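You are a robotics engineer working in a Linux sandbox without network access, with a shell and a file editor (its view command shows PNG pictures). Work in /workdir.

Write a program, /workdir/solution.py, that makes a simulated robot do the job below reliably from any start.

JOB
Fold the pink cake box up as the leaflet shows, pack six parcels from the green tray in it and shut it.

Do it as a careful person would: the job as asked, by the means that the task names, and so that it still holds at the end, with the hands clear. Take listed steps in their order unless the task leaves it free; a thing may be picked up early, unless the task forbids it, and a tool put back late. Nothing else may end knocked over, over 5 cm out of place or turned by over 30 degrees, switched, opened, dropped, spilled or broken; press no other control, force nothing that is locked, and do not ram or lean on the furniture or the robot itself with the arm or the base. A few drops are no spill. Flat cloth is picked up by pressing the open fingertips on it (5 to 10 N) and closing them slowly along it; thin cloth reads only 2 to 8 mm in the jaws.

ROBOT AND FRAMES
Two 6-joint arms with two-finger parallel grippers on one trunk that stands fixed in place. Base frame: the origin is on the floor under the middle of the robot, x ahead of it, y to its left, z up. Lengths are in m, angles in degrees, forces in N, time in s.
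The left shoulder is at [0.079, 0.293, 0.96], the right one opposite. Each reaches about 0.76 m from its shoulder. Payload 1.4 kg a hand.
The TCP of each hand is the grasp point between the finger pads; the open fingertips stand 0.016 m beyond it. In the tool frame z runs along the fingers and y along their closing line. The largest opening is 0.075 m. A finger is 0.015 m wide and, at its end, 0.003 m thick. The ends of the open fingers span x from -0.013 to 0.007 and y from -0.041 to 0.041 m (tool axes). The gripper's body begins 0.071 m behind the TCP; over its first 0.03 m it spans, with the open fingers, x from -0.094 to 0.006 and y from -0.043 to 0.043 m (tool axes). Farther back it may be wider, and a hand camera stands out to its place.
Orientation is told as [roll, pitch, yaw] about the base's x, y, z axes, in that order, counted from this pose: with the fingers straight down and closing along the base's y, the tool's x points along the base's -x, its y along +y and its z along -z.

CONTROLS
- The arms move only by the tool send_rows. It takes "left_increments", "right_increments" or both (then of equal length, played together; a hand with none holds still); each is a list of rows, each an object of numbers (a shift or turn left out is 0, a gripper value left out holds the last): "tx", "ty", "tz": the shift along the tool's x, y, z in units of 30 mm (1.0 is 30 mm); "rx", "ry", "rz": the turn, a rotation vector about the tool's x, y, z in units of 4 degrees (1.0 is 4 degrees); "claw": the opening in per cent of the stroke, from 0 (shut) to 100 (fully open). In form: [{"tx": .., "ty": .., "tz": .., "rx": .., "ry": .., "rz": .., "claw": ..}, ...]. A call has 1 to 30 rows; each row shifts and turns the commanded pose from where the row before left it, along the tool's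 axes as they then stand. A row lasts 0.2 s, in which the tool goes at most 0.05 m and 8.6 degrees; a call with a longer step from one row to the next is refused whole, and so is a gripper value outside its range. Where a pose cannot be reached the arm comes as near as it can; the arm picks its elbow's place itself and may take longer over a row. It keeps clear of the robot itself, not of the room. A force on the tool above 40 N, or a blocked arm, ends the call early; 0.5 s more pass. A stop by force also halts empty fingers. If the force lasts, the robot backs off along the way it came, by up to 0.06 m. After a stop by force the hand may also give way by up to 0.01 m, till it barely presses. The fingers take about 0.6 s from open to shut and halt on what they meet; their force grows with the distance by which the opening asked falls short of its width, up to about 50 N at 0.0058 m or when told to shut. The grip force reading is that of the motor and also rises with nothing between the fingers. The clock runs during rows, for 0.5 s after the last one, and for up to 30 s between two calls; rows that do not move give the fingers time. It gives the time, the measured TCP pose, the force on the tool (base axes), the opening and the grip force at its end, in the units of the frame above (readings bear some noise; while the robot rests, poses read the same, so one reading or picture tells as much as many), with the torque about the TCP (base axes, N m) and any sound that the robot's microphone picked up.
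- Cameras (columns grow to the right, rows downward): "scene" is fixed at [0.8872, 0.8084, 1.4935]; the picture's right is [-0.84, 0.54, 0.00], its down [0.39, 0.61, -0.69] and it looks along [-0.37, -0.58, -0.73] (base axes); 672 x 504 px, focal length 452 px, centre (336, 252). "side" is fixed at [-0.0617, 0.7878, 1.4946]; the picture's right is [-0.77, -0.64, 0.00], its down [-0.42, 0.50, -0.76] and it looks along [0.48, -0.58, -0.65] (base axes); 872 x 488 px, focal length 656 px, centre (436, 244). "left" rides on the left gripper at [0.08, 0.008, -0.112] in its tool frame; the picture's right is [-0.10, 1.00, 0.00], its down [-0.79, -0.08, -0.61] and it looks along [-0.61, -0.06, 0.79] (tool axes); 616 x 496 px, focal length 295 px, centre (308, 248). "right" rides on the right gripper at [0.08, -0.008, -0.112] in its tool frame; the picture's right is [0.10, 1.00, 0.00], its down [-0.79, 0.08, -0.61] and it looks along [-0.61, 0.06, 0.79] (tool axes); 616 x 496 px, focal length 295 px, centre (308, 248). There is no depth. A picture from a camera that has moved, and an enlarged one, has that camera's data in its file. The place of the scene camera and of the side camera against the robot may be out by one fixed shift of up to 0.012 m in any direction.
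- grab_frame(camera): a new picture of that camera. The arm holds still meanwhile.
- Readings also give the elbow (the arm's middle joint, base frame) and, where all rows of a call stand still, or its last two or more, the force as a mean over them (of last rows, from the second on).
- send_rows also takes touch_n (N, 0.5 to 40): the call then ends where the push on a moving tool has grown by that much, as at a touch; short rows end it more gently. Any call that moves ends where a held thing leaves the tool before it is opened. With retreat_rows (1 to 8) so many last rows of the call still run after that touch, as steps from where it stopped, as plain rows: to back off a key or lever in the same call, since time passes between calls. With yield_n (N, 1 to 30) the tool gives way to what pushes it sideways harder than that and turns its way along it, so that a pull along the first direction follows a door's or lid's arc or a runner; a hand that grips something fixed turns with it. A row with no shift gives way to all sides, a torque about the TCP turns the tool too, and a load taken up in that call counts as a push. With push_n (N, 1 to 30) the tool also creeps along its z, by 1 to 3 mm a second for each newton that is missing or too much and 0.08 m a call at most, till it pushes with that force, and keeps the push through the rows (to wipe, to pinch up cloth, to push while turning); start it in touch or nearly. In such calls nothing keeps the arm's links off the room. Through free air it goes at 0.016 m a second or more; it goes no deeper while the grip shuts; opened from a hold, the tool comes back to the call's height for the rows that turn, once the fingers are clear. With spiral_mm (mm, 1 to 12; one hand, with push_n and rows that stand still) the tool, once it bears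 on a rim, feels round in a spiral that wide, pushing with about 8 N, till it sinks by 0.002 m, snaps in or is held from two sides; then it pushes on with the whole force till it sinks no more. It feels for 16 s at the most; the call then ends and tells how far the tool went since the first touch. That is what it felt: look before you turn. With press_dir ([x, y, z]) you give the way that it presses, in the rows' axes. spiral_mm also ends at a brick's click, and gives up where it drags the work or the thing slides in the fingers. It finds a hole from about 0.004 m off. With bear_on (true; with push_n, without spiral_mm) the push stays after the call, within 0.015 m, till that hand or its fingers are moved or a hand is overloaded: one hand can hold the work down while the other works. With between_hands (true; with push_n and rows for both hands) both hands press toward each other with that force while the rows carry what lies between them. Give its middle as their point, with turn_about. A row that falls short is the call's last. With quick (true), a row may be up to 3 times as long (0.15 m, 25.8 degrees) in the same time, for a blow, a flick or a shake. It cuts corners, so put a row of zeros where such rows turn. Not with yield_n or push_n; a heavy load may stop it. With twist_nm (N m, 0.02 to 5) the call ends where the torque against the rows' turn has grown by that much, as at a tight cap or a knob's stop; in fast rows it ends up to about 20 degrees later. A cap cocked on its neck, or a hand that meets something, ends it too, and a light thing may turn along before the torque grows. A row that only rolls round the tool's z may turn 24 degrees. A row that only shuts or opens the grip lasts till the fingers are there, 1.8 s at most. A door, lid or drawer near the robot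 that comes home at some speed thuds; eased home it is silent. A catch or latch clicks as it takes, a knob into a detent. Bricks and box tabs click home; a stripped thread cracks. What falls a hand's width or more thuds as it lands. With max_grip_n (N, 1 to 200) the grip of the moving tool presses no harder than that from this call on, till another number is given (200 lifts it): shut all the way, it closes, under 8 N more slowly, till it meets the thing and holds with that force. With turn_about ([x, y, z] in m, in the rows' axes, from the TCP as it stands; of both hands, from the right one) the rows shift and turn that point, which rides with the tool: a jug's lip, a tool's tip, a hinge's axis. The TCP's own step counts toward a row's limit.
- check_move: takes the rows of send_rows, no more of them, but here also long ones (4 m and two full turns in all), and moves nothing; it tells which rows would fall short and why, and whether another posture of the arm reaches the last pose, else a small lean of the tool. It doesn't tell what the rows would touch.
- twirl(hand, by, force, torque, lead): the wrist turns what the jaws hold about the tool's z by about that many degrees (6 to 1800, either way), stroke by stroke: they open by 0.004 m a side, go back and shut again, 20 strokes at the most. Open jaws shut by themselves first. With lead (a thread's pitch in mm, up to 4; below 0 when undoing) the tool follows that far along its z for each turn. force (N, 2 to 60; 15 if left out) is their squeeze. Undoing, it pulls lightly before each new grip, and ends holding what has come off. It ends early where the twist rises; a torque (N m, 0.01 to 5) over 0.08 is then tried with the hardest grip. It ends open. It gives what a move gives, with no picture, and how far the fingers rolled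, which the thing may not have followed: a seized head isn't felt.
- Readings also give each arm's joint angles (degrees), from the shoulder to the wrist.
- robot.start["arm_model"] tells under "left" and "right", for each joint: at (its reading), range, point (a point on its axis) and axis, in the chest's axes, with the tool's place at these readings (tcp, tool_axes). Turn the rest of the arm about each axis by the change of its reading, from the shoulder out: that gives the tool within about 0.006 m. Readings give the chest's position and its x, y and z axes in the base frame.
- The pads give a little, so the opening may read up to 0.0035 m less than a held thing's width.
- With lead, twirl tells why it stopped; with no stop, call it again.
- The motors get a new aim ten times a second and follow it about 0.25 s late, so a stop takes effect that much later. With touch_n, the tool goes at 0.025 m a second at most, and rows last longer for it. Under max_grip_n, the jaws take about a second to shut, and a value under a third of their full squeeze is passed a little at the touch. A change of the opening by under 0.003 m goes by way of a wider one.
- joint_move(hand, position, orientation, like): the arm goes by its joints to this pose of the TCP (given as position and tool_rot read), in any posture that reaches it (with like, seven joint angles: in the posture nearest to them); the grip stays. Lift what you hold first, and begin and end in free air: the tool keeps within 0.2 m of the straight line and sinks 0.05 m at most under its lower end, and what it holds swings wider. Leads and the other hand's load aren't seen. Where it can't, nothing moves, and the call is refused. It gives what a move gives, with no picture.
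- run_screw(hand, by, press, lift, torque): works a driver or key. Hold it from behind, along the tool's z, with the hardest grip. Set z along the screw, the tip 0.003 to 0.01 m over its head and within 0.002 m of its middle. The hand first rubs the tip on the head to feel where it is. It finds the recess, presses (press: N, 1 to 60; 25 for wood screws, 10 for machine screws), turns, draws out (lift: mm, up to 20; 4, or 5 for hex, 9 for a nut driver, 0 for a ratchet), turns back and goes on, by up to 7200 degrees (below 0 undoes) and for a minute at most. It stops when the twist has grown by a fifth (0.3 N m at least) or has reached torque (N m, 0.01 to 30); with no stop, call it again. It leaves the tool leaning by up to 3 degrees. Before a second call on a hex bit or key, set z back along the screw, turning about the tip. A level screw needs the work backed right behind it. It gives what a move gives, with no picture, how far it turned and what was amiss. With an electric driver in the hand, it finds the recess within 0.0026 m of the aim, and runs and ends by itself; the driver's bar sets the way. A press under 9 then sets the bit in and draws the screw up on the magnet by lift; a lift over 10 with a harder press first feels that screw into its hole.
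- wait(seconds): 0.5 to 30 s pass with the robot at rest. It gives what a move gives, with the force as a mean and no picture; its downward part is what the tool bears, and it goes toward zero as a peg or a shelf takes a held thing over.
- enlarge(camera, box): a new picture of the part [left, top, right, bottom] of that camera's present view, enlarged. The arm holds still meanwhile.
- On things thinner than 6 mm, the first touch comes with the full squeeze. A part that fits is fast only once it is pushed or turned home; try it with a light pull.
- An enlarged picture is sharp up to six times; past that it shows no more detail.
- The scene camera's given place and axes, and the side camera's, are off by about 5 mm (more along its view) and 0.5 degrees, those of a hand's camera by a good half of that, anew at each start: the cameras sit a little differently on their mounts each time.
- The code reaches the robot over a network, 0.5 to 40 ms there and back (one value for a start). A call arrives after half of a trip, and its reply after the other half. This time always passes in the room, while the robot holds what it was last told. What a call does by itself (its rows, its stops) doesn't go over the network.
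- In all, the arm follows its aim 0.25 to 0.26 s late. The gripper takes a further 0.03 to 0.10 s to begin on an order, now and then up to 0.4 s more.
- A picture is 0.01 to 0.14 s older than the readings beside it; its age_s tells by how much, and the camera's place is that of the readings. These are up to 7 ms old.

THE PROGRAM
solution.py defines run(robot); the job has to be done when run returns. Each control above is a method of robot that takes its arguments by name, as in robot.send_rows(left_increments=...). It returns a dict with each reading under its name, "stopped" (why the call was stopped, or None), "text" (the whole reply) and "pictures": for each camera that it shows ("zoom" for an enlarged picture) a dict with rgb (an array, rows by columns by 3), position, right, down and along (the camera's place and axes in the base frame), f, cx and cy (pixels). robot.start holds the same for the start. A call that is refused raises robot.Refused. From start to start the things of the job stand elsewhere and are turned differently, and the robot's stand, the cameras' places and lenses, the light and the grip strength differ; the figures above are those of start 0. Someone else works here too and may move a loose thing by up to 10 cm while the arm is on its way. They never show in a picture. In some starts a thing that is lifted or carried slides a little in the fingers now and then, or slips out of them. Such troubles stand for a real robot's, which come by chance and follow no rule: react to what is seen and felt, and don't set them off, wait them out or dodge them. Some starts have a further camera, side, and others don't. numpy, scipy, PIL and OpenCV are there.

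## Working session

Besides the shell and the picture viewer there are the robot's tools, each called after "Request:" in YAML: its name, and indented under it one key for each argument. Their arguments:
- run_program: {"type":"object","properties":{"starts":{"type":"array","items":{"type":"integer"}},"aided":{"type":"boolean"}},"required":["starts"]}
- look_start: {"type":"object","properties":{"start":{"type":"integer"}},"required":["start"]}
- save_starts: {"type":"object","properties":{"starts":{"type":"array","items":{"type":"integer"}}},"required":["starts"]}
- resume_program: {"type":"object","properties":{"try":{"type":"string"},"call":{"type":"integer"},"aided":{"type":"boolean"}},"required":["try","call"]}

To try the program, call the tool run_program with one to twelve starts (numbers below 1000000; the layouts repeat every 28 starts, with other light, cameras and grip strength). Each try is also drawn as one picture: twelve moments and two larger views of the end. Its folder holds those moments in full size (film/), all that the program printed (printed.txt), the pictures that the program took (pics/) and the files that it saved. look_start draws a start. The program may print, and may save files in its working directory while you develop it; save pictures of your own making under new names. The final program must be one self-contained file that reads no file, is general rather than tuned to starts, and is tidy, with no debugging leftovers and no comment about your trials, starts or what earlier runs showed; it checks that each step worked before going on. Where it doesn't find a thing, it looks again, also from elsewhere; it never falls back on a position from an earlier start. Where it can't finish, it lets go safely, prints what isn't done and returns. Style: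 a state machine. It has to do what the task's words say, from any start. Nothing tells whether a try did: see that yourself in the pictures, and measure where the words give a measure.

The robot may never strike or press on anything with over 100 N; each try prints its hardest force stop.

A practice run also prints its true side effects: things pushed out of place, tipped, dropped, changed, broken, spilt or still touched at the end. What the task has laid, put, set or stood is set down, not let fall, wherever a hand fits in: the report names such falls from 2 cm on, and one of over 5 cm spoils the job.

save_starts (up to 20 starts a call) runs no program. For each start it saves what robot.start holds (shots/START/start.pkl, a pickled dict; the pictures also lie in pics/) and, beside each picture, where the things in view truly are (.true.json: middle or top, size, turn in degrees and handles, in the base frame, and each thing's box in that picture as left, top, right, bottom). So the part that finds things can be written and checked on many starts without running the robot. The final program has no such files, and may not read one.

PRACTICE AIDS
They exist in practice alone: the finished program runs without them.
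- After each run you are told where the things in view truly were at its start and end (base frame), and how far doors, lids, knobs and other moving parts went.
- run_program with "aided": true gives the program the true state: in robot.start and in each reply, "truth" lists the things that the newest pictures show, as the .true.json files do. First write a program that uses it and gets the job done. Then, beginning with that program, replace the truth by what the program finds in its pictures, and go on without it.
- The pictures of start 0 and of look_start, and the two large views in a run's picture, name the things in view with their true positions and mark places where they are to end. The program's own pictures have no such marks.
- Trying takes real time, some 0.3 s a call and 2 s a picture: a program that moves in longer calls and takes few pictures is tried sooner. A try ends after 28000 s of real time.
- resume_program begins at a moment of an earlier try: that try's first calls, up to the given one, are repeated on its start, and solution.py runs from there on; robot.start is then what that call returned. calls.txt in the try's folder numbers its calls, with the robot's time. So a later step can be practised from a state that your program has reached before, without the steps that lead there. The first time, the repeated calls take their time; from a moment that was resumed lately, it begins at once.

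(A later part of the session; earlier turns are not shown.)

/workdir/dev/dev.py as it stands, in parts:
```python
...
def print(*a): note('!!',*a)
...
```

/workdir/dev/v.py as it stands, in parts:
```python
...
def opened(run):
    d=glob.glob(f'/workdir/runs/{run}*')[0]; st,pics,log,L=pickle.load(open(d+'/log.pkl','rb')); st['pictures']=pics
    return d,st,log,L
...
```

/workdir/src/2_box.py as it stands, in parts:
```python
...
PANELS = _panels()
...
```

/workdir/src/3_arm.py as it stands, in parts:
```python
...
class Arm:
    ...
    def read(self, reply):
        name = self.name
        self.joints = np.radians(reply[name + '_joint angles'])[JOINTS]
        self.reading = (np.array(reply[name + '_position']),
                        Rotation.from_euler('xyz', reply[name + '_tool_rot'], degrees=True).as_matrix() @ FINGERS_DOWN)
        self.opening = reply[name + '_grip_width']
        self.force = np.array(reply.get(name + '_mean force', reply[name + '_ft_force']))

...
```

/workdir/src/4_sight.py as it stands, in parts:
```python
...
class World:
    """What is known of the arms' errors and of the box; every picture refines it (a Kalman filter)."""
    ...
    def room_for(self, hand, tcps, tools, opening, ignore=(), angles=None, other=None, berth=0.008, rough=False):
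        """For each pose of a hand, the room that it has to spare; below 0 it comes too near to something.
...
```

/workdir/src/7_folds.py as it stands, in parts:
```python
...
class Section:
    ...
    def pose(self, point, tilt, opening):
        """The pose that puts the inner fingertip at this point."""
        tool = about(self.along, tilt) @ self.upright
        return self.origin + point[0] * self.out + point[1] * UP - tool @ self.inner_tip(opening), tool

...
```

```bash
cd /workdir && sed -n 330,580p src/7_folds.py; cat dev/ed.py
```

```text
    def __init__(self, world, wall, hand, steps, offset, pitch, flip):
        self.world, self.hand, self.steps = world, hand, steps
        self.section = Section(world, wall, hand, offset, pitch, flip)
        self.openings = [step[2] for step in steps]
        self.locate()
        self.tcps, self.tools = map(np.array, zip(*self.poses))
        self.joints, slack = world.arms[hand].reach(self.tcps, self.tools)
        self.slack = slack.min() if np.ptp(self.joints, axis=0).max() < 2.5 else -1
        self.worth = min(self.slack, 20) - 0.3 * abs(pitch)

    def locate(self):
        section = self.section
        section.locate()
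        self.poses = [section.pose(tip, tilt, opening) for tip, tilt, opening, _, _ in self.steps]
        self.pushes = [(force[0] * section.out + force[1] * UP, section.inner_tip(opening * (1 - 2 * share)))
                       for _, _, opening, force, share in self.steps]

    def room(self, part=slice(None), other=()):
        ignore = carried_by([self.section.hinge]) | {'near front ear', 'far front ear'}
        return self.world.room_for(self.hand, self.tcps[part] + 0.004 * UP, self.tools[part], self.openings[part][-1],
                                   ignore, other=other).min()

    def swept(self, part=slice(None, None, 3)):
        arm = self.world.arms[self.hand]
        return [block for joints, opening in zip(self.joints[part], self.openings[part]) for block in arm.blocks(joints, opening)]

    def begin(self, mover, look):
        """Go to the first step, and suit the steps to what a look from there shows."""
        mover.travel(self.hand, self.poses[0], self.openings[0])
        if look:
            look(self.hand)
        self.locate()
        mover.settle(self.hand, self.poses[0], 0.0012, 2)

    def run(self, mover, *marks):
        """Go through the steps from the first mark to the last, with a pause at each."""
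        for part in map(slice, marks, marks[1:]):
            mover.follow(self.hand, self.poses[part], self.openings[part], self.pushes[part])


def strokes(world, hand, ways, offsets, pitches, wall='front'):
    """The strokes that a hand can make, the handiest first."""
    found = [Stroke(world, wall, hand, *choice) for choice in product(ways, offsets, pitches, (-1, 1))]
    return sorted((stroke for stroke in found if stroke.slack > 4 and stroke.room() > 0), key=lambda stroke: -stroke.worth)


def creasing_steps(start, tilt, press):
    """The shut fingers take a side wall over from outside, press it down firmly and let it come back."""
    def step(angle, force):
        lean = max(angle, 90 + tilt)
        tip = FLAPS['near'][0] * ray(angle) - 0.012 * ray(lean) + CARD / 2 * ray(lean - 90) + 0.003 * ray(tilt)
        return tip, tilt, 0., force * ray(angle + np.interp(angle, [90, 140], [90, 100])), 0.

    first = step(start, 0)[0] + 0.014 * ray(tilt)
    steps = [(first + up * ray(90 + min(tilt, 0)), tilt, 0., np.zeros(2), 0.) for up in (0.035, 0.018, 0)]
    steps += [step(angle, 4.5) for angle in np.linspace(start, 125, int((125 - start) / 7) + 2)]
    steps += [step(angle, np.interp(angle, [125, 146], [4.5, press])) for angle in (130, 134, 138, 142, 146)]
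    steps += [step(angle, force) for angle, force in ((143, press / 2), (136, 3), (126, 2), (116, 1), (106, 0), (96, 0), (86, 0))]
    return steps + [(mm(*tip), tilt, 0., np.zeros(2), 0.) for tip in ((20, 45), (20, 65), (15, 85))]


def plan_crease(world, wall, press):
    ways = [creasing_steps(min(world.angles[wall], 80), tilt, press) for tilt in (-12, 0, 12, 24)]
    for stroke in strokes(world, 'left', ways, (0,), (0, 12, -12, 24, -24), wall)[:4]:
        spots = [mm(x, y, 0) for x, y in ((0, -112), (-40, -112), (40, -112))]
        if anchor := plan_pin(world, 'right', spots, stroke.swept()):
            return stroke, anchor
    raise Trouble(f'the {wall} wall is out of reach')


def crease_wall(mover, wall, press):
    """Fold a side wall well past upright, so that it stays upright; the other hand holds the box."""
    world = mover.world
    stroke, anchor = plan_crease(world, wall, press)
    mover.travel('left', stroke.poses[0], 0.)
    pin(mover, 'right', anchor, 20)
    stroke.begin(mover, mover.confirm)
    world.loosen(wall, 40, 110)
    stroke.run(mover, 1, 3, -15, -10)
    mover.rest(6)
    stroke.run(mover, -10, None)
    unpin(mover, 'right')
    mover.park('right')
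    for ear in carried_by([wall]) - {wall}:
        world.expect(ear, -8, 5)
    look_across(mover, stroke.section, (-0.07, -0.05, -0.09))


def floor_pin(world, stroke):
    return plan_pin(world, 'left', [mm(x, 30, 0) for x in (0, -30, 30)], stroke.swept() + stroke.swept(slice(-1, None)))


def plan_lift(world):
    for lift in strokes(world, 'right', [lifting_steps()], (0, -0.02, 0.02), range(-40, 41, 8))[:4]:
        if anchor := floor_pin(world, lift):
            return lift, anchor
    raise Trouble('the front cannot be lifted where the box lies')


def plan_roll(world, steps):
    """How the right hand rolls the front over, how the left one takes over from it, and where it first pins the floor."""
    rolls = strokes(world, 'right', [steps(tilt) for tilt in (-32, -42)], (0.068, -0.068), range(-24, 37, 12))
    combs = strokes(world, 'left', [combing_steps(tilt) for tilt in (14, 26)], (-0.06, -0.04, 0.04, 0.06), range(-24, 37, 12))
    pairs = [(roll.worth + comb.worth - 1000 * max(0.02 - room, 0), roll, comb)
             for roll in rolls for holding in [roll.swept(slice(-1, None))] for comb in combs
             if roll.section.offset * comb.section.offset < 0 and (room := comb.room(slice(0, 6, 2), holding)) > 0]
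    for _, roll, comb in sorted(pairs, key=lambda pair: -pair[0])[:4]:
        if anchor := floor_pin(world, roll):
            return roll, comb, anchor
    raise Trouble('the front cannot be rolled where the box lies')


def lift_front(mover):
    world = mover.world
    lift, anchor = plan_lift(world)
    pin(mover, 'left', anchor, 20)
    lift.begin(mover, mover.confirm)
    world.loosen('front', 0, 80)
    world.expect('rim', world.angles['rim'] + 3, 5)
    world.expect('inner', world.angles['inner'], 5)
    lift.run(mover, 0, 5, 9, 14, 20, 34, None)
    unpin(mover, 'left')
    mover.look('right')


def roll_front(mover, steps):
    """Bring the front up and its inner wall over. Returns the left hand's stroke, which ends holding the two together."""
    world = mover.world
    roll, comb, anchor = plan_roll(world, steps)
    pin(mover, 'left', anchor, 22)
    roll.begin(mover, mover.confirm)
    roll.run(mover, 1, -10, -6, -3, None)
    for hinge, angle in (('front', 90), ('rim', 58), ('inner', 20)):
        world.expect(hinge, angle, 6)
    unpin(mover, 'left', 0.08)
    comb.begin(mover, mover.confirm)
    comb.run(mover, 1, 6)
    tip, tilt, opening = roll.steps[-1][:3]
    mover.follow('right', [roll.section.pose(tip + mm(*shift), tilt, opening) for shift in ((2, 8), (10, 25), (30, 45), (60, 65), (95, 80))])
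    comb.run(mover, 6, 10, 13, 16, 18, None)
    mover.follow('left', comb.poses[-1:] * 3, 0.0087)
    section, (tcp, tool) = comb.section, mover.arms['left'].pose
    world.move_box(section.origin, ((tcp + tool @ mm(0, 0, 6) - section.origin) @ section.out + 0.0033) * section.out,
                   np.degrees(angle_about(UP, section.out, section.flip * tool[:, 1])))
    for hinge, angle in zip(('front', 'rim', 'inner'), LATCHED):
        world.expect(hinge, angle, 3)
    return comb


def press_rim(mover, comb):
    """Press on the rim, and work the jaws that hold the walls together, till the tabs are home."""
    world = mover.world
    offsets = -np.sign(comb.section.offset) * np.array([0.068, 0.05])
    presses = strokes(world, 'right', [pressing_steps(tilt) for tilt in (-45, -55)], offsets, range(-24, 37, 12))
    if mover.clicks >= 2 or not presses:
        return
    press = max(presses, key=lambda stroke: 1000 * min(stroke.room(other=world.arms['left'].blocks()), 0.015) + stroke.worth)
    press.begin(mover, None)
    press.run(mover, 1, 4, 5, 6, 7)
    for step, opening in ((7, 0.0087), (7, 0.0035), (7, 0.0092), (8, 0.005), (8, 0.0097), (5, 0.0035), (7, 0.0105)):
        if mover.clicks < 2:
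            press.run(mover, step, step + 1)
            mover.follow('left', comb.poses[-1:] * 5, opening)
    mover.follow('right', press.poses[3::-1])


def release_front(mover, section):
    """Open wide before rising, so that a wall that is not fast cannot lift the box."""
    steps = ((-14, 20, 34), (-22, 22, 50), (-30, 24, 66), (-34, 26, 74), (-34, 26, 74), (-34, 45, 74), (-34, 65, 74), (-34, 90, 74))
    mover.follow('left', [section.pose(mm(out, up), 0, opening / 1000) for out, up, opening in steps],
                 [step[2] / 1000 for step in steps], max_grip_n=200)


# ---------------------------------------------------------------- shifting the box on the table
def tray_gap(world, lie):
    """How far the box would be from the tray if it lay so."""
    place, axes, half = world.blocks['tray']
    corners = world.outline()
    points = np.vstack([corners + share * (np.roll(corners, 1, 0) - corners) for share in (0, 0.25, 0.5, 0.75)])
    points = (points - world.box_place) @ about(UP, lie[2] - world.box_lie[2]).T + np.r_[lie[:2], 0]
    return gap_to_block(((points - place) @ axes)[:, :2], -half[:2], half[:2]).min()


def clear_of_tray(world, lie, gap):
    """This lie of the box, or one so far to the left of it as leaves this gap to the tray."""
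    lies = [lie + [0, shift, 0] for shift in np.arange(0, 0.2, 0.005)]
    return next((lie for lie in lies if tray_gap(world, lie) > gap), lies[-1])


def route(world, goal):
    """The lies through which the box goes to a goal without touching the tray."""
    start = world.box_lie
    least = min(tray_gap(world, start) - 0.003, 0.02)
    for detour in (0, 0.03, 0.06, 0.1):
        marks, lies = [start, start + [0, detour, 0], goal + [0, detour, 0], goal], [start]
        for a, b in zip(marks, marks[1:]):
            count = int(np.ceil(max(np.linalg.norm((b - a)[:2]) / 0.008, abs(b - a)[2] / 2)))
            lies += list(np.linspace(a, b, count + 1)[1:])
        if all(tray_gap(world, lie) > least for lie in lies[::2]):
            break
    return lies


def drag_blank(mover, goal):
    """Press on the flat blank and draw it along; it lags behind the fingertips, and cannot be turned so."""
    world, arm = mover.world, mover.arms['left']
    shifts = np.array([1.2 * (lie - world.box_lie) * [1, 1, 0] for lie in route(world, goal)])
    point = np.r_[world.in_room(mm(0, 20, 0))[:2], TABLE + CARD]
    motions = [(0.5 * cost, point + 0.004 * UP + shifts[[0, len(shifts) // 2, -1]] - tool @ lowest_tip(tool), [tool] * 3)
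               for cost, tool in stances()]
    motion = handiest(world, 'left', motions, 0, 0)
    if motion is None:
        raise Trouble('the blank is out of reach')
    tcp, tool = pin(mover, 'left', (motion[1][0] - 0.004 * UP, motion[2][0]), 6)
    start = arm.pose[0]
    mover.follow('left', [(tcp + shift, tool) for shift in shifts[1:]], None,
                 [(3 * unit(step) - 6 * UP, lowest_tip(tool)) for step in np.diff(shifts, axis=0)])
    world.move_box(start, 0.85 * (arm.pose[0] - start) * [1, 1, 0], 0)
    mover.pins.clear()
    mover.follow('left', [raised(arm.pose, height) for height in (0, 0, 0.01, 0.04, 0.08, 0.11, 0.11)])
    mover.look('left', 0.05)


def slide_box(mover, goal):
    """Pinch the near wall, and take the box by it to a lie."""
    world, arm, lies = mover.world, mover.arms['left'], route(mover.world, goal)
    motions = []
    for offset, pitch, flip in product((0, 0.035, -0.035), (0, 12, -12, 24, -24), (1, -1)):
        grip = Section(world, 'near', 'left', offset, pitch, flip).pose([-CARD / 2, 0.026], 0, CARD)
        poses = [carried_along(grip, lies[0], lies[k]) for k in (0, len(lies) // 2, -1)]
        motions.append((0.4 * abs(pitch) + 100 * abs(offset), *map(np.array, zip(*poses))))
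    motion = handiest(world, 'left', motions, CARD, 0, ignore=list(PANELS))
    if motion is None:
        raise Trouble('the near wall is out of reach')
    grip = motion[1][0], motion[2][0]
    mover.travel('left', raised(grip, 0.04), 0.026)
    grip, = mover.confirm('left', grip)
    lies = route(world, goal)
    mover.settle('left', raised(grip, 0.035), 0.002, 2)
    mover.follow('left', [raised(grip, height) for height in (0.022, 0.01, 0, 0)])
    mover.grip('left', 0.)
    start = arm.pose
    mover.follow('left', [carried_along(raised(grip, 0.002), lies[0], lie) for lie in lies + lies[-1:] * 2])
    end = arm.pose
    world.move_box(start[0], (end[0] - start[0]) * [1, 1, 0], np.degrees(angle_about(UP, start[1][:, 1], end[1][:, 1])))
    mover.follow('left', [raised(end, height) for height in (0, 0, 0, 0.01, 0.03, 0.06, 0.08)], 0.024)
    mover.look('left')
def sub(f,a,b,n=1):
    f='/workdir/'+f; s=open(f).read(); assert s.count(a)>=1,(f,a); assert n==0 or s.count(a)==1,('many',f,a); open(f,'w').write(s.replace(a,b))
def cut(f,a,b,new):
    f='/workdir/'+f; s=open(f).read(); i=s.index(a); j=s.index(b,i) if b else len(s); open(f,'w').write(s[:i]+new+s[j:])
def add(f,new): open('/workdir/'+f,'a').write(new)
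S,F,M,FO,L,P,J,A='src/4_sight.py','src/5_finding.py','src/6_motion.py','src/7_folds.py','src/8_lid.py','src/9_parcels.py','src/9z_job.py','src/3_arm.py'
```

```bash
cd /workdir && cat src/5_finding.py; cat dev/v.py dev/pic.py dev/revision.py
```

```text
# ---------------------------------------------------------------- finding things in maps of the table
TRAY = mm(200, 260, 12)
PARCEL = mm(64, 36, 19)
PARCEL_LEVEL = TABLE + 0.0035 + PARCEL[2] / 2


def level_grid(low, high, pitch, height):
    """Points of a map, rows along x and columns along y."""
    x, y = np.meshgrid(*(np.arange(a, b, pitch) for a, b in zip(low, high)), indexing='ij')
    return np.stack([x, y, np.full_like(x, height)], -1)


def seen_from_above(view, grid):
    """The logarithms of red, green and blue at the points of a map, and which of them the view shows."""
    return (*np.moveaxis(sample(view.log, view.project(grid)), -1, 0),
            view.shows(grid.reshape(-1, 3)).reshape(grid.shape[:2]))


def rectangle(size):
    return np.array([(-1, -1), (1, -1), (1, 1), (-1, 1)]) * size[:2] / 2


def stencil(outlines, yaw, pitch, half):
    shape = np.zeros((2 * half + 1,) * 2, np.uint8)
    for outline in outlines:
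        corners = outline @ about(UP, yaw)[:2, :2].T / pitch + half
        cv2.fillPoly(shape, [np.round(corners[:, ::-1] * 16).astype(np.int32)], 1, shift=4)
    return shape.astype(np.float32)


def find_shape(views, colour, outlines, height, yaws, pitch=0.005):
    """Place, turn and quality of a flat shape's best match in a map of where its colour is."""
    grid = level_grid((0.1, -0.8), (1.0, 0.9), pitch, height)
    votes = sum(np.clip(colour(red, green, blue), -1, 1) * shown for red, green, blue, shown in
                (seen_from_above(view, grid) for view in views))
    half, best = int(max(np.linalg.norm(o, axis=1).max() for o in outlines) / pitch) + 5, (-np.inf,)
    padded = np.pad(np.clip(votes, -1, 1).astype(np.float32), half)
    for yaw in yaws:
        shape = stencil(outlines, yaw, pitch, half)
        weights = 2 * shape - cv2.dilate(shape, np.ones((9, 9)))
        scores = cv2.matchTemplate(padded, weights, cv2.TM_CCORR) / np.abs(weights).sum()
        if scores.max() > best[0]:
            best = scores.max(), grid[np.unravel_index(scores.argmax(), scores.shape)], yaw
    return best[1], best[2], best[0]


def find_blank(views):
    def pink(red, green, blue):
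        return np.where(green > np.log(262), (blue - green + 0.05) / 0.05, np.minimum(blue - green + 0.08, red - green - 0.05) / 0.1)

    return find_shape(views, pink, [panel[3] for panel in PANELS.values()], TABLE + CARD, range(-180, 180, 3))


def find_tray(views):
    def green_tint(red, green, blue):
        return np.minimum(green - red - 0.01, green - blue - 0.03) / 0.08

    return find_shape(views, green_tint, [rectangle(TRAY)], TABLE + TRAY[2], range(0, 180, 3))


def find_table_edge(views, box, pitch=0.005):
    """The x of the last long straight change of colour between the robot and the box."""
    grid = level_grid((0.1, box[1] - 0.45), (box[0] - 0.06, box[1] + 0.5), pitch, TABLE)
    steps = np.zeros(len(grid) - 4)
    for view in views:
        red, _, blue, shown = seen_from_above(view, grid)
        change = (red - blue)[4:] - (red - blue)[:-4] + 0.3 * np.abs(red[4:] - red[:-4])
        both = shown[4:] & shown[:-4]
        steps = np.maximum(steps, [np.median(row[seen]) if seen.sum() > 45 else 0 for row, seen in zip(change, both)])
    clear = np.flatnonzero(steps > 0.1)
    return grid[clear[-1] + 1, 0, 0] if len(clear) else None


def find_parcels(view, middle, reach, pitch=0.0015):
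    """Place, turn and quality of each parcel about a point: a dark green block with a yellow band across it."""
    grid = level_grid(middle[:2] - reach - 0.05, middle[:2] + reach + 0.05, pitch, middle[2])
    red, green, _, shown = seen_from_above(view, grid)
    lighter = cv2.morphologyEx(red * shown, cv2.MORPH_CLOSE, cv2.getStructuringElement(cv2.MORPH_ELLIPSE, (45, 45)))
    bright, yellow = (cv2.morphologyEx(layer, cv2.MORPH_TOPHAT, np.ones((7, 7))) for layer in (red, red - green))
    dark = np.clip((lighter - red) / 0.25 - 0.25, 0, 1) * np.clip((green - red) / 0.08, 0, 1) * shown
    band = np.clip(np.minimum(bright / 0.35, yellow / 0.15), 0, 1) * np.minimum(2 * cv2.morphologyEx(dark, cv2.MORPH_CLOSE, np.ones((7, 7))), 1)
    dark = np.maximum(dark, band)
    half = int(0.055 / pitch)

    def match(yaw, slant, part):
        """The top and the foot of a parcel seen aslant lie apart in the map, to either side of its middle."""
        slant = slant @ about(UP, yaw)[:2, :2]
        outline = cv2.convexHull(np.vstack([rectangle(PARCEL) + slant, rectangle(PARCEL) - slant]).astype(np.float32))[:, 0]
        body, strip = (stencil([o], yaw, pitch, half) for o in (outline, rectangle(mm(2, 32)) + slant))
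        rim = cv2.dilate(body, np.ones((9, 9))) - body
        return (cv2.filter2D(dark[part], -1, body / body.sum() - 0.7 * rim / rim.sum(), borderType=cv2.BORDER_CONSTANT)
                + cv2.filter2D(band[part], -1, 0.5 * strip / strip.sum(), borderType=cv2.BORDER_CONSTANT))

    rough, found = np.max([match(yaw, np.zeros(2), ...) for yaw in range(0, 180, 15)], 0), []
    while rough.max() > 0.5 and len(found) < 12:
        cell = np.unravel_index(rough.argmax(), rough.shape)
        part = tuple(slice(max(k - half - 10, 0), k + half + 11) for k in cell)
        away = grid[cell] - view.place
        near = np.linalg.norm(grid[part] - grid[cell], axis=-1) < 0.012
        scores = np.array([match(yaw, away[:2] / -away[2] * PARCEL[2] / 2, part) * near for yaw in range(0, 180, 3)])
        step, *best = np.unravel_index(scores.argmax(), scores.shape)
        place = grid[part][tuple(best)]
        found.append((place, 3. * step, scores.max()))
        rough[cell] = 0
        rough[(np.abs((grid - place) @ about(UP, 3. * step))[..., :2] < PARCEL[:2] * 0.8).all(-1)] = 0
    return [(place, yaw, quality) for place, yaw, quality in found
            if quality > 0.7 and not any(better > quality and np.linalg.norm(other - place) < 0.03 for other, _, better in found)]
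"""v.py run n0 n1 [hinges,...] : per-call trace"""
import sys
exec(open('/workdir/dev/lib.py').read())
SHORT['tuck']='lid flap'
def opened(run):
    d=glob.glob(f'/workdir/runs/{run}*')[0]; st,pics,log,L=pickle.load(open(d+'/log.pkl','rb')); st['pictures']=pics
    return d,st,log,L
def true_angles(truth): return {k:t['now'] for k,v in SHORT.items() for t in truth or [] if t['name'].endswith(v) and 'now' in t}
def true_box(truth): return next(([*t['centre'],t['yaw'],t['tilt']] for t in truth or [] if t['name']=='pink cake box'),None)
def ab(k): return ''.join(x[0] for x in k.split()) if ' ' in k else k[:3]
def at(run,n):
    """world and view as at the look of call n"""
    d,st,log,L=opened(run); l=[l for l in L if l['n']==n]; w=World(st); e=[e for e in log if e['n']==n][0]
    if l: w.state[:]=l[0]['state']; w.cover=l[0]['cover'].astype('f8'); w.loose={(h,) if isinstance(h,str) else h:(a.reshape(len(a),-1),b) for h,(a,b) in l[0]['loose'].items()}
    else: w.state[:]=e['state']
    r=[x for x in log if x['n']<=n and 'left_position' in x['reply']][-1]['reply']
    for a in w.arms.values(): a.read(r)
    shots=[x['n'] for x in log if x['call'] in('grab_frame','enlarge')]; f=sorted(glob.glob(d+'/pics/*.png'))[-len(shots):][shots.index(n)]; p=json.load(open(f[:-4]+'.json')); p['rgb']=cv2.imread(f)[...,::-1].copy()
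    for k in('position','right','down','along'): p[k]=np.array(p[k])
    return w,View(w,e['args']['camera'],p),e
if __name__=='__main__':
    d,st,log,L=opened(sys.argv[1]); w=World(st); H=sys.argv[4].split(',') if len(sys.argv)>4 else []; I=lambda v:' '.join('%.0f'%x for x in v)
    for e in log:
        if int(sys.argv[2])<=e['n']<=int(sys.argv[3]) and e['call'] in('send_rows','wait'):
            r=e['reply']; w.state[:]=e['state']; T=true_angles(r.get('truth')); B=true_box(r.get('truth'))
            fn=[x for x in e['where'] if x[0] not in('call','play','follow','run','line','rest','grip')][0]; s='%d %s'%(e['n'],fn[0][:9])
            hands=[h for h in w.arms if h+'_increments' in e['args']]
            if not hands and e['args'].get('seconds',0)<1: continue
            for h in hands or ['left']:
                a=w.arms[h]; a.read(r); p,R=a.pose
                tips=[w.in_box(p+R@[0,k*a.opening/2,.016])*1e3+[0,0,1.5] for k in((1,-1) if a.opening>.002 else (0,))]
                s+=' %s%s [%s] F[%s] w%.1f/%.0f'%(h[0],e['args'].get(h+'_increments',''),'|'.join(map(I,tips)),I(a.force@w.box_axes),a.opening*1e3,r[h+'_finger_force'])
            if B: s+=' box[%s]'%I([*(w.in_box(B[:3])*1e3),B[3]-w.box_lie[2]])
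            print(s,*['%s=%.0f'%(ab(k),v) for k,v in T.items() if ab(k) in H],(r['stopped'] or '')[11:17])
"""pic.py run:n ... -> /tmp/a.png with the model's edges before the fit"""
__name__='x'
exec(open('/workdir/dev/v.py').read())
ims=[]
for a in sys.argv[1:]:
    r,n=a.split(':'); w,v,e=at(r.replace('_','_start'),int(n)); im=overlay(w,v); cv2.putText(im,a,(5,25),0,.8,(255,255,0),2); ims.append(im)
save('/tmp/a.png',grid(ims,3,(560,450)))
"""revision.py run [n0 n1 step]: study every stored look again, from the state before it"""
import os; os.environ['OMP_NUM_THREADS']=os.environ['OPENBLAS_NUM_THREADS']='1'
__name__='x'
exec(open('/workdir/dev/v.py').read()); cv2.setNumThreads(1)
import functools; opened=functools.cache(opened)
_fit=World.fit_box
def fit(w,v,r): x=_fit(w,v,r); w.last=max(x,getattr(w,'last',x)); return x
World.fit_box=fit
def truths(log):
    T={}; B=None; out={}
    for e in log:
        t=e['reply'].get('truth'); T={**T,**true_angles(t)}; B=true_box(t) or B; out[e['n']]=(T,B,true_angles(t) if t else None)
    return out
if len(sys.argv)>1:
  run=sys.argv[1]; a=[int(x) for x in sys.argv[2:]] or [1,9999,1]; d,st,log,L=opened(run); TR=truths(log); seen=set(); R=[]
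  for l in [l for l in L if a[0]<=l['n']<=a[1]][::a[2]]:
    if l['n'] in seen: continue
    seen.add(l['n']); w,v,e=at(run,l['n']); T,B,_=TR[l['n']]; lie=w.box_lie
    w.loose={h:(o,b*0) for h,(o,b) in w.loose.items()} if l['cam']!='scene' else {}
    lo=sum(w.loose,()); t=time.process_time(); w.study(v,*l['args']); t=time.process_time()-t
    print(l['n'],l['cam'][0],[x[0] for x in e['where'] if x[0] not in('call','view','glance','look','confirm','begin','close_view','peer')][0][:10],'%.2f/%d'%l['fit'],'> %.2f/%d'%w.last,'d',((w.box_lie-lie)*[1e3,1e3,1]).round().astype(int),'e',((w.box_lie-[*B[:2],B[3]])*[1e3,1e3,1]).round().astype(int),*['%s=%.0f(%.0f)'%(ab(h),w.angles[h],T.get(h,0)) for h in HINGES if h in lo or abs(w.angles[h]-T.get(h,0))>8],'%.1fs'%t,flush=True)
```

```bash
cd /workdir && grep -v "  see " runs/071_start24/log.txt | tail -40 | cut -c1-220; cat src/3_arm.py
```

```text
30 STATE near_side t=56 [449 178  -6] 
100 STATE far_side t=169 [411 196  -8] nea=88 nfe=-16 nbe=-16
132 STOP nip<fold_flap<raise_side<far_side stopped in row 5 (left hand): the force on the tool passed its limit a
147 STOP nip<fold_flap<raise_side<far_side stopped in row 6 (left hand): the held thing left the tool; the comman
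148 STOP nip<fold_flap<raise_side<far_side stopped in row 1 (left hand): the held thing left the tool; the comman
188 STATE ears t=304 [378 225  -9] nea=87 far=87 ffe=-11 nbe=-16 fbe=-11
270 STATE front t=469 [408 222 -10] nea=89 far=87 nfe=89 nbe=89 fbe=90
299 STATE latch t=509 [406 228 -10] nea=89 rim=14 inn=4 fro=41 nfe=89 nbe=88 fbe=90
331 STOP press_rim<latch stopped in row 1 (left hand): the held thing left the tool; the comman
331 heard click, click press_rim<latch
338 STATE lid_flaps t=563 [414 226 -10] nea=89 far=89 rim=84 inn=95 fro=89 nfe=90 ffe=90 nbe=88
482 STATE back t=773 [419 228 -10] nea=89 nw=89 fw=93 nbe=88 fbe=89 tuc=56
492 OUT OF REACH travel<pin<pin_floor<lift_lid<back
492 REFUSED joint_move it found no way there; nothing moved
492 REFUSED joint_move it found no way there; nothing moved
493 OUT OF REACH travel<pin<pin_floor<lift_lid<back
493 REFUSED joint_move it found no way there; nothing moved
493 !! Trying to fold the back wall: the right hand was stopped on its way (the arm did not follow)
493 STATE recover t=791 [405 219  -8] nea=90 far=89 rim=84 inn=95 fro=89 nfe=90 ffe=90 nbe=88
495 REFUSED joint_move it found no way there; nothing moved
499 STATE back t=804 [400 258  -7] nea=90 far=89 rim=84 inn=95 fro=89 nfe=90 nbe=88 fbe=89
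513 !! Trying to fold the back wall: the box has moved
513 STATE recover t=824 [401 219  -8] nea=90 far=89 rim=84 inn=95 fro=89 nfe=90 ffe=90 nbe=88
516 STOP travel<park<recover stopped in row 5 (right hand): the force on the tool passed its limit 
516 !! Trying to fold the back wall: the right hand was stopped on its way (stopped in row 5 (right hand): the force on the tool passed its limit at 40 N (the readings are from after the stop) (hand on the other arm); th
516 STATE recover t=829 [401 219  -8] nea=90 far=89 rim=84 inn=95 fro=89 nfe=90 ffe=90 nbe=88
517 STOP travel<park<recover stopped in row 7 (right hand): the force on the tool passed its limit 
517 !! Trying to fold the back wall: the right hand was stopped on its way (stopped in row 7 (right hand): the force on the tool passed its limit at 40 N (the readings are from after the stop) (hand on the other arm); th
517 STATE recover t=831 [401 219  -8] nea=90 far=89 rim=84 inn=95 fro=89 nfe=90 ffe=90 nbe=88
521 STATE back t=840 [387 298 -10] nea=90 far=89 rim=84 inn=95 fro=89 nfe=90 ffe=90 nbe=88
533 OUT OF REACH travel<pin<pin_floor<lift_lid<back
535 OUT OF REACH travel<pin<pin_floor<lift_lid<back
536 !! Trying to fold the back wall: the right hand was stopped on its way (the arm did not follow)
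536 STATE recover t=863 [401 236  -1] nea=90 far=89 rim=84 inn=96 fro=89 nfe=90 ffe=90 nbe=88
542 STATE back t=876 [385 308  -4] nea=90 far=89 rim=84 inn=96 fro=89 nfe=90 ffe=90 nbe=88
555 !! Trying to fold the back wall: the box has moved
555 STATE recover t=897 [403 238 -13] nea=90 far=89 rim=84 inn=96 fro=90 nfe=90 ffe=90 nbe=88
558 STOP travel<park<recover stopped in row 5 (right hand): the force on the tool passed its limit 
558 !! Trying to fold the back wall: the right hand was stopped on its way (stopped in row 5 (right hand): the force on the tool passed its limit at 40 N (the readings are from after the stop) (hand on the other arm); th
558 END give_up t=902


# ---------------------------------------------------------------- the arms
FINGERTIP = 0.016
STROKE = 0.075
TRUNK = 0.15
LINK = 0.045
JOINTS = [0, 1, 3, 4, 5, 6]
# The errors of an arm: a small turn and shift ahead of each joint, each joint's sag per N m,
# and the turn and shift of the camera on its mount.
ARM_ERRORS = 48
SAG, MOUNT = slice(36, 42), slice(42, 48)
USUAL_SAG = np.radians([0, 0.03, 0.05, 0.5, 0.6, 0])
MOTOR_GIVE = np.radians([0.17, 0.17, 0.14, 3.0, 3.0, 4.5])


def finger_points(side, opening):
    """Corners of a finger in the tool's frame."""
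    profile = mm((6, 16, 3), (-7, 16, 3), (6, -14, 8), (-33, -14, 7), (6, -53, 24), (-65, -40, 14),
                 (-94, -48, 22), (-94, -66, 22), (6, -66, 24))
    return np.array([(x, side * (opening / 2 + y), z) for x, z, thick in profile for y in (0, thick)])


def block_points(low, high):
    return mm(*[(x, y, z) for x in (low[0], high[0]) for y in (low[1], high[1]) for z in (low[2], high[2])])


PALM = block_points((-96, -45, -85), (7, 45, -63))
WRIST = block_points((-92, -30, -190), (-14, 30, -85))
STALK = block_points((-20, -20, -134), (100, 20, -98))


def _outline_points(sections, spacing):
    """Points round a body that is given by its cross-sections: z, least and most x, least and most y."""
    sections, points = np.array(sections, float), []
    for z in np.linspace(sections[0, 0], sections[-1, 0], int(np.ptp(sections[:, 0]) / spacing) + 2):
        x0, x1, y0, y1 = (np.interp(z, sections[:, 0], column) for column in sections.T[1:])
        xs, ys = (np.linspace(a, b, int((b - a) / spacing) + 2) for a, b in ((x0, x1), (y0, y1)))
        points += [(x, y, z) for x in xs for y in ys if x in (x0, x1) or y in (y0, y1) or z == sections[-1, 0]]
    return np.array(points) / 1000


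FINGER_SKIN = _outline_points([(-66, -94, 6, 0, 24), (-48, -94, 6, 0, 20), (-40, -65, 6, 0, 17), (-26, -45, 6, 0, 12),
                               (-6, -26, 6, 0, 7), (16, -7, 6, 0, 3)], 9)
BODY_SKIN = np.vstack([_outline_points([(-100, -96, 7, -55, 55), (-64, -96, 7, -55, 55)], 12),
                       _outline_points([(-225, -90, 0, -40, 40), (-100, -90, -5, -35, 35)], 18),
                       _outline_points([(-134, 0, 100, -22, 22), (-96, 0, 100, -22, 22)], 12)])


def hand_skin(opening):
    """Points all over the hand, and the gap that each should keep from other things."""
    finger = FINGER_SKIN + [0, opening / 2, 0]
    points = np.vstack([finger, finger * [1, -1, 1], BODY_SKIN])
    return points, np.clip(0.12 * (FINGERTIP - points[:, 2]) - 0.001, -0.003, 0.01)


def camera_pose(picture):
    return np.array(picture['position']), nearest_rotation(np.column_stack([picture[k] for k in ('right', 'down', 'along')]))


class Arm:
    """Kinematics of one arm, as its motors read it and as it truly stands."""

    def __init__(self, name, start, errors):
        model, chest = start['arm_model'][name], np.round(start['chest position'], 3)
        self.name, self.errors = name, errors
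        self.home = np.radians(model['at'])[JOINTS]
        self.limits = np.radians(model['range'])[JOINTS]
        self.points = np.array(model['point'])[JOINTS] + chest
        self.axes = np.array([unit(a) for a in np.array(model['axis'])[JOINTS]])
        self.tcp = np.array(model['tcp']) + chest
        self.tool = nearest_rotation(np.array(model['tool_axes']).T)
        self.read(start)
        self.command = self.reading
        place, axes = camera_pose(start['pictures'][name])
        self.camera = (place - self.reading[0]) @ self.reading[1], self.reading[1].T @ axes

    def error_spread(self):
        spread = np.zeros(ARM_ERRORS)
        for i, axis in enumerate(self.axes):
            spread[6 * i:6 * i + 6] = [np.radians(0.3)] * 3 + [0.0008] * 3
        spread[:6] = [np.radians(1.0)] * 3 + [0.003] * 3
        spread[SAG] = np.radians([1e-3, 0.05, 0.15, 0.3, 0.3, 0.1])
        spread[MOUNT] = [np.radians(0.35)] * 3 + [0.004] * 3
        cover = np.diag(spread ** 2)
        for i, axis in enumerate(self.axes):
            cover[6 * i:6 * i + 3, 6 * i:6 * i + 3] += np.outer(axis, axis) * np.radians(1.2 if i < 2 else 2.2) ** 2
        return cover

    def read(self, reply):
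        name = self.name
        self.joints = np.radians(reply[name + '_joint angles'])[JOINTS]
        self.reading = (np.array(reply[name + '_position']),
                        Rotation.from_euler('xyz', reply[name + '_tool_rot'], degrees=True).as_matrix() @ FINGERS_DOWN)
        self.opening = reply[name + '_grip_width']
        self.force = np.array(reply.get(name + '_mean force', reply[name + '_ft_force']))

    def chain(self, joints, errors=None):
        """TCP, tool axes, and for each joint its point, its axis and the axes of the link ahead of it."""
        links, points = np.zeros((6, 3, 3)), np.zeros((6, 3))
        axes, shift = np.eye(3), np.zeros(3)
        for i in range(6):
            links[i], points[i] = axes, axes @ self.points[i] + shift
            if errors is not None:
                points[i] += axes @ errors[6 * i + 3:6 * i + 6]
                axes = axes @ turn(errors[6 * i:6 * i + 3])
            axes = axes @ turn(self.axes[i] * (joints[i] - self.home[i]))
            shift = points[i] - axes @ self.points[i]
        return axes @ self.tcp + shift, axes @ self.tool, points, np.einsum('ijk,ik->ij', links, self.axes), links

    def weight_torques(self, joints):
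        tcp, tool, points, axes, _ = self.chain(joints)
        centres = np.array([points[0], (points[1] + points[2]) / 2, (points[2] + points[3]) / 2,
                            points[4], points[5], tcp + tool @ mm(-40, 0, -100)])
        weights = 9.81 * np.array([0, 1.5, 1.0, 0.45, 0.4, 0.7])
        levers = np.array([weights[i:] @ (centres[i:] - points[i]) for i in range(6)])
        return (cross(levers, -UP) * axes).sum(1)

    def true_chain(self, joints):
        return self.chain(joints + (USUAL_SAG + self.errors[SAG]) * self.weight_torques(joints), self.errors)

    def corrected(self, place, axes):
        """Where a frame on the hand truly is that the motors read at this place."""
        (read_tcp, read_tool), (tcp, tool) = self.chain(self.joints)[:2], self.true_chain(self.joints)[:2]
        change = tool @ read_tool.T
        return tcp + change @ (place - read_tcp), change @ axes

    @property
    def pose(self):
        return self.corrected(*self.reading)

    def reach(self, tcps, tools):
        """Rough joint readings for many poses at once, and the degrees that are left to the nearest limit."""
        (base, shoulder, elbow, wrist, side, roll), (swing, pitch, _, _, yaw, twist) = self.points, self.axes
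        crossing = side + yaw * ((roll - side) @ yaw)
        hubs = tcps + tools @ ((crossing - self.tcp) @ self.tool)
        turns = np.zeros(hubs.shape[:-1] + (6,))
        turns[..., 0] = angle_about(swing, crossing - base, hubs - base)
        centres = base + spun(hubs - base, swing, -turns[..., 0])
        ahead, across = (spun(tools @ (v @ self.tool), swing, -turns[..., 0]) for v in (twist, yaw))
        turns[..., 4] = (np.arcsin(np.clip(ahead @ pitch, -1, 1)) - np.arcsin(twist @ pitch)) * np.sign(cross(yaw, twist) @ pitch)
        bend = angle_about(pitch, spun(twist, yaw, turns[..., 4]), ahead)
        turns[..., 5] = angle_about(twist, yaw, spun(spun(across, pitch, -bend), yaw, -turns[..., 4]))
        span = centres - spun(crossing - wrist, pitch, bend) - shoulder
        upper, lower = elbow - shoulder, wrist - elbow
        cosine = ((span ** 2).sum(-1) - upper @ upper - lower @ lower) / (2 * np.linalg.norm(upper) * np.linalg.norm(lower))
        turns[..., 2] = np.arccos(np.clip(cosine, -1, 1)) - angle_about(pitch, upper, lower)
        turns[..., 1] = angle_about(pitch, upper + spun(lower, pitch, turns[..., 2]), span)
        turns[..., 3] = bend - turns[..., 1] - turns[..., 2]
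        offsets = (self.errors[:36].reshape(6, 6)[:, :3] * self.axes).sum(1)
        joints = (self.home + turns - offsets + np.pi) % (2 * np.pi) - np.pi
        room = np.minimum(np.degrees(joints - self.limits[:, 0]) - [0, 0, 20, 0, 0, 0], np.degrees(self.limits[:, 1] - joints) - [0, 0, 8, 0, 0, 0])
        return joints, np.minimum(room.min(-1), (hubs[..., 0] - TRUNK) * 500)

    def solve(self, tcp, tool, seed=None, margin=2.):
        """Joint readings that bring the hand truly to this pose, or None."""
        low, high = self.limits[:, 0] + np.radians(margin), self.limits[:, 1] - np.radians(margin)
        if seed is None:
            seed = self.reach(tcp, tool)[0]
        joints, last = np.clip(seed, low, high), np.inf
        for _ in range(40):
            place, axes, points, joint_axes, _ = self.true_chain(joints)
            miss = np.r_[tcp - place, 0.2 * turn_vector(tool @ axes.T)]
            size = np.linalg.norm(miss)
            if size < 1e-4:
                return joints
            if abs(last - size) < 2e-5:
                break
            slopes = np.vstack([cross(joint_axes, place - points).T, 0.2 * joint_axes.T])
            step = slopes.T @ np.linalg.solve(slopes @ slopes.T + 5e-5 * np.eye(6), miss)
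            joints, last = np.clip(joints + step * min(1, 0.4 / np.abs(step).max()), low, high), size
        return None

    def pushing(self, joints, force, point):
        """Joint aims with which the soft arm, standing at these angles, pushes so at a point of the tool."""
        tcp, tool, points, axes, _ = self.true_chain(joints)
        return joints + (MOTOR_GIVE + USUAL_SAG) * (cross(axes, tcp + tool @ point - points) @ force)

    def blocks(self, joints=None, opening=None):
        """The hand and forearm as blocks: middle, axes and half size."""
        tcp, tool, points = self.true_chain(self.joints if joints is None else joints)[:3]
        half = 500 * (self.opening if opening is None else opening)
        corners = [((-28, -half - 7, -8), (6, half + 7, 16)), ((-55, -half - 14, -33), (6, half + 14, -8)),
                   ((-96, -half - 24, -66), (7, half + 24, -33)), ((-96, -62, -100), (7, 62, -64)),
                   ((-90, -42, -260), (0, 42, -100)), ((0, -22, -134), (100, 22, -96))]
        blocks = [(tcp + tool @ (mm(*low) + mm(*high)) / 2, tool, (mm(*high) - mm(*low)) / 2) for low, high in corners]
        for start, end in zip(points[2:5], points[3:6]):
            axes = np.linalg.qr(np.column_stack([end - start, UP, [1, 2, 3]]))[0]
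            blocks.append(((start + end) / 2, axes, np.array([np.linalg.norm(end - start) / 2, 0, 0]) + LINK))
        return blocks

    def spine(self, joints):
        """Roughly, points along the middle of the links from the elbow on, for many postures at once."""
        turns = joints - self.home + (self.errors[:36].reshape(6, 6)[:, :3] * self.axes).sum(1)
        points = np.repeat(self.points[None], len(joints), 0)
        for i in range(4, -1, -1):
            points[:, i + 1:] = self.points[i] + spun(points[:, i + 1:] - self.points[i], self.axes[i], turns[:, i, None])
        return np.hstack([np.linspace(points[:, i], points[:, i + 1], count, axis=1) for i, count in ((2, 8), (3, 3), (4, 3))])

    def hand_parts(self, opening=None):
        opening = self.opening if opening is None else opening
        return [finger_points(1, opening), finger_points(-1, opening), PALM, WRIST, STALK]

    def bodies(self):
        """The arm as convex point clouds in the room, the hand's parts first."""
        tcp, tool, points = self.true_chain(self.joints)[:3]
        ball = np.vstack([np.eye(3), -np.eye(3), block_points((-600,) * 3, (600,) * 3)])
        links = [np.vstack([points[i] + 0.05 * ball, points[i + 1] + 0.05 * ball]) for i in range(1, 5)]
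        return [tcp + part @ tool.T for part in self.hand_parts()] + links
```

```bash
cd /workdir && cat > /tmp/q.py <<'E'
__name__='x'
exec(open('/workdir/dev/v.py').read())
for run,ns in (('071_start24',(491,492,493,494,515,516,517,532,533,534,535,557,558)),):
    d,st,log,L=opened(run); w=World(st)
    for e in log:
        if e['n'] in ns and 'left_position' in e['reply']:
            r=e['reply']; print(e['n'],e['call'],[x[0] for x in e['where']][2:6], 'L',np.round(r['left_position'],3),np.round(r['left_joint angles']).astype(int),'R',np.round(r['right_position'],3),np.round(r['right_joint angles']).astype(int))
            if e['n'] in (492,533,516): print(r.get('text','')[:600])
E
timeout 100 python3 /tmp/q.py; ls runs/071_start24/film | head -20; grep -n "^49[0-9]\|^53[0-9]" runs/071_start24/calls.txt | cut -c1-200 | head
```

```text
492 send_rows ['travel', 'pin', 'pin_floor', 'lift_lid'] L [0.32 0.23 0.84] [ 25  10   0 128  41  93 -74] R [0.43 0.17 0.79] [47 66  0 51 36 88 66]

493 send_rows ['travel', 'pin', 'pin_floor', 'lift_lid'] L [0.32 0.23 0.84] [ 25  10   0 128  41  93 -74] R [0.43 0.17 0.79] [47 66  0 51 36 88 66]
494 send_rows ['let_go', 'recover'] L [0.32 0.23 0.84] [ 25  10   0 128  41  93 -74] R [0.43 0.17 0.78] [47 67  0 51 36 88 66]
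515 send_rows ['let_go', 'recover'] L [0.32 0.23 0.84] [  6   7   0 130  42  92  86] R [0.41 0.21 0.87] [51 64  0 39 46 87 70]
516 send_rows ['travel', 'park', 'recover'] L [0.32 0.21 0.85] [  6   7   0 129  42  84  87] R [0.42 0.2  0.91] [51 62  0 34 53 94 67]

517 send_rows ['travel', 'park', 'recover'] L [0.33 0.19 0.87] [  6   6   0 129  40  76  92] R [0.47 0.15 0.95] [46 59  0 29 60 97 64]
533 send_rows ['travel', 'pin', 'pin_floor', 'lift_lid'] L [0.32 0.25 0.85] [  2   4   0 133  41  89  90] R [0.38 0.22 0.78] [56 70  0 45 36 90 54]

534 joint_move ['play', 'travel', 'pin', 'pin_floor'] L [0.32 0.25 0.85] [  2   4   0 133  41  89  90] R [0.38 0.23 0.78] [56 70  0 44 36 90 54]
535 send_rows ['travel', 'pin', 'pin_floor', 'lift_lid'] L [0.32 0.25 0.85] [  2   4   0 133  41  89  90] R [0.38 0.23 0.78] [56 70  0 45 36 90 54]
557 send_rows ['let_go', 'recover'] L [0.32 0.27 0.85] [ -2   7   0 130  42  90  75] R [0.36 0.24 0.87] [56 63  0 41 47 89 74]
558 send_rows ['travel', 'park', 'recover'] L [0.32 0.24 0.86] [ -2   6   0 129  44  80  75] R [0.37 0.23 0.91] [56 60  0 36 54 94 73]
00_0s.png
01_42s.png
02_70s.png
03_105s.png
04_158s.png
05_222s.png
06_276s.png
07_387s.png
08_532s.png
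09_694s.png
10_771s.png
11_902s.png
490:490 785.4 s wait
491:491 785.4 s grab_frame
492:492 790.7 s send_rows
493:493 791.4 s send_rows
494:494 792.8 s send_rows
495:495 794.3 s send_rows
496:496 798.7 s send_rows
497:497 802.5 s send_rows
498:498 803.5 s wait
499:499 803.5 s grab_frame
```

```bash
cd /workdir && grep -v "  see " runs/071_start7/log.txt | tail -22 | cut -c1-200; cat > /tmp/q.py <<'E'
__name__='x'
exec(open('/workdir/dev/v.py').read())
d,st,log,L=opened('071_start7'); w=World(st)
for e in log:
    if 'left_position' in e['reply'] and e['call']=='send_rows' and any(x[0]=='roll_front' for x in e['where']) and e['where'][2][0]=='travel':
        r=e['reply']; w.state[:]=e['state']
        for a in w.arms.values(): a.read(r)
        a=w.arms['right']
        print(e['n'],[x[0] for x in e['where']][2:5], 'L',np.round(r['left_position'],3),np.round(r['left_joint angles']).astype(int),'R',np.round(r['right_position'],3),np.round(r['right_joint angles']).astype(int), 'room %.3f'%w.room_for('right',a.pose[0][None],a.pose[1][None],0,list(PANELS))[0])
E
timeout 100 python3 /tmp/q.py; grep -n "OUT OF REACH" dev/*.py | head -3
```

```text
349 STATE front t=606 [404 267  -8] nea=83 far=87 fro=14 nfe=55 ffe=89 nbe=89 fbe=89
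379 !! Trying to fold the front wall: the box is not where it was
379 STATE recover t=649 [404 289  -8] nea=73 rim=8 inn=6 fro=43 nfe=69 nbe=89 fbe=89
385 STATE front t=659 [404 290  -8] nea=73 far=87 rim=8 inn=6 nfe=69 nbe=89 fbe=89
385 STATE latch t=659 [404 290  -8] nea=73 far=87 rim=8 inn=6 nfe=69 nbe=89 fbe=89
401 OUT OF REACH travel<begin<roll_front<latch
401 REFUSED joint_move it found no way there; nothing moved
401 REFUSED joint_move it found no way there; nothing moved
402 OUT OF REACH travel<begin<roll_front<latch
402 REFUSED joint_move it found no way there; nothing moved
402 !! Trying to lock the inner wall: the right hand was stopped on its way (the arm did not follow)
402 STATE recover t=685 [401 261  -4] nea=86 far=87 rim=8 inn=6 nfe=80 nbe=89 fbe=89
404 REFUSED joint_move it found no way there; nothing moved
408 STATE latch t=695 [402 264  -3] nea=86 far=87 fro=33 nfe=80 ffe=89 nbe=89 fbe=89
437 !! Trying to lock the inner wall: the box has moved
437 STATE recover t=739 [399 273 -13] nea=82 far=87 rim=12 inn=6 fro=45 nfe=79 ffe=88 nbe=88
446 STATE latch t=755 [378 332  11] nea=81 far=87 rim=12 inn=6 fro=45 ffe=88 nbe=88 fbe=89
468 OUT OF REACH roll_front<latch
470 OUT OF REACH roll_front<latch
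472 OUT OF REACH roll_front<latch
477 !! Trying to lock the inner wall: the box has moved
477 END recover t=798
302 ['travel', 'pin', 'roll_front'] L [0.42 0.34 0.75] [ -6  34   0 117  15  89  -1] R [0.36 0.14 0.85] [50 40  0 87 21 84 58] room 0.106
306 ['travel', 'begin', 'roll_front'] L [0.41 0.34 0.73] [ -6  36   0 118  12  89  -1] R [0.31 0.13 0.82] [ 58  32   0 118 -16  99  66] room 0.075
307 ['travel', 'begin', 'roll_front'] L [0.41 0.34 0.73] [ -6  36   0 118  12  89  -1] R [0.31 0.13 0.82] [ 58  32   0 118 -16  99  66] room 0.076
326 ['travel', 'pin', 'roll_front'] L [0.43 0.3  0.74] [ -6  36   0 116  14  88  40] R [ 0.28 -0.42  0.93] [-30   5   0 112  63  87  -5] room 0.184
331 ['travel', 'begin', 'roll_front'] L [0.43 0.3  0.74] [ -6  38   0 116  12  86  39] R [0.44 0.06 0.83] [30 50  0 82 19 56 44] room 0.083
341 ['travel', 'begin', 'roll_front'] L [0.33 0.21 0.83] [  4  15   0 126  31  65   6] R [0.45 0.17 0.76] [40 75  0 48 24 61 54] room 0.012
397 ['travel', 'pin', 'roll_front'] L [0.4  0.3  0.75] [ -3  29   0 125   8  88  22] R [ 0.28 -0.42  0.93] [-29   6   0 109  64  88  -4] room 0.191
401 ['travel', 'begin', 'roll_front'] L [0.39 0.3  0.73] [ -3  33   0 126   4  88  21] R [0.32 0.07 0.82] [ 53  25   0 136 -32  98  64] room 0.079
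402 ['travel', 'begin', 'roll_front'] L [0.39 0.3  0.73] [ -3  33   0 126   4  88  21] R [0.32 0.07 0.82] [ 53  25   0 136 -32  98  64] room 0.080
420 ['travel', 'pin', 'roll_front'] L [0.37 0.31 0.76] [  5  23   0 138   2  91 -52] R [ 0.28 -0.42  0.93] [-30   5   0 111  63  88  -5] room 0.188
425 ['travel', 'begin', 'roll_front'] L [0.36 0.31 0.73] [  5  28   0 139  -3  91 -51] R [0.42 0.06 0.82] [32 44  0 94  9 59 52] room 0.081
435 ['travel', 'begin', 'roll_front'] L [0.33 0.22 0.83] [  2  17   0 124  35  64  -3] R [0.44 0.17 0.76] [41 69  0 61 16 65 60] room 0.013
458 ['travel', 'pin', 'roll_front'] L [0.4  0.29 0.75] [ -2  29   0 126   8  88  22] R [ 0.28 -0.42  0.93] [-29   6   0 109  64  88  -4] room 0.192
462 ['travel', 'begin', 'roll_front'] L [0.39 0.29 0.73] [ -2  33   0 127   4  88  22] R [0.32 0.07 0.82] [ 52  25   0 136 -33  96  63] room 0.082
475 ['travel', 'begin', 'roll_front'] L [0.44 0.19 0.83] [ 5 45  0 82 55 65  8] R [0.32 0.17 0.8 ] [ 60  42   0 115 -32 102  68] room 0.057
dev/dev.py:29:            if 'out of reach' in r['text']: note('OUT OF REACH',tag)
```

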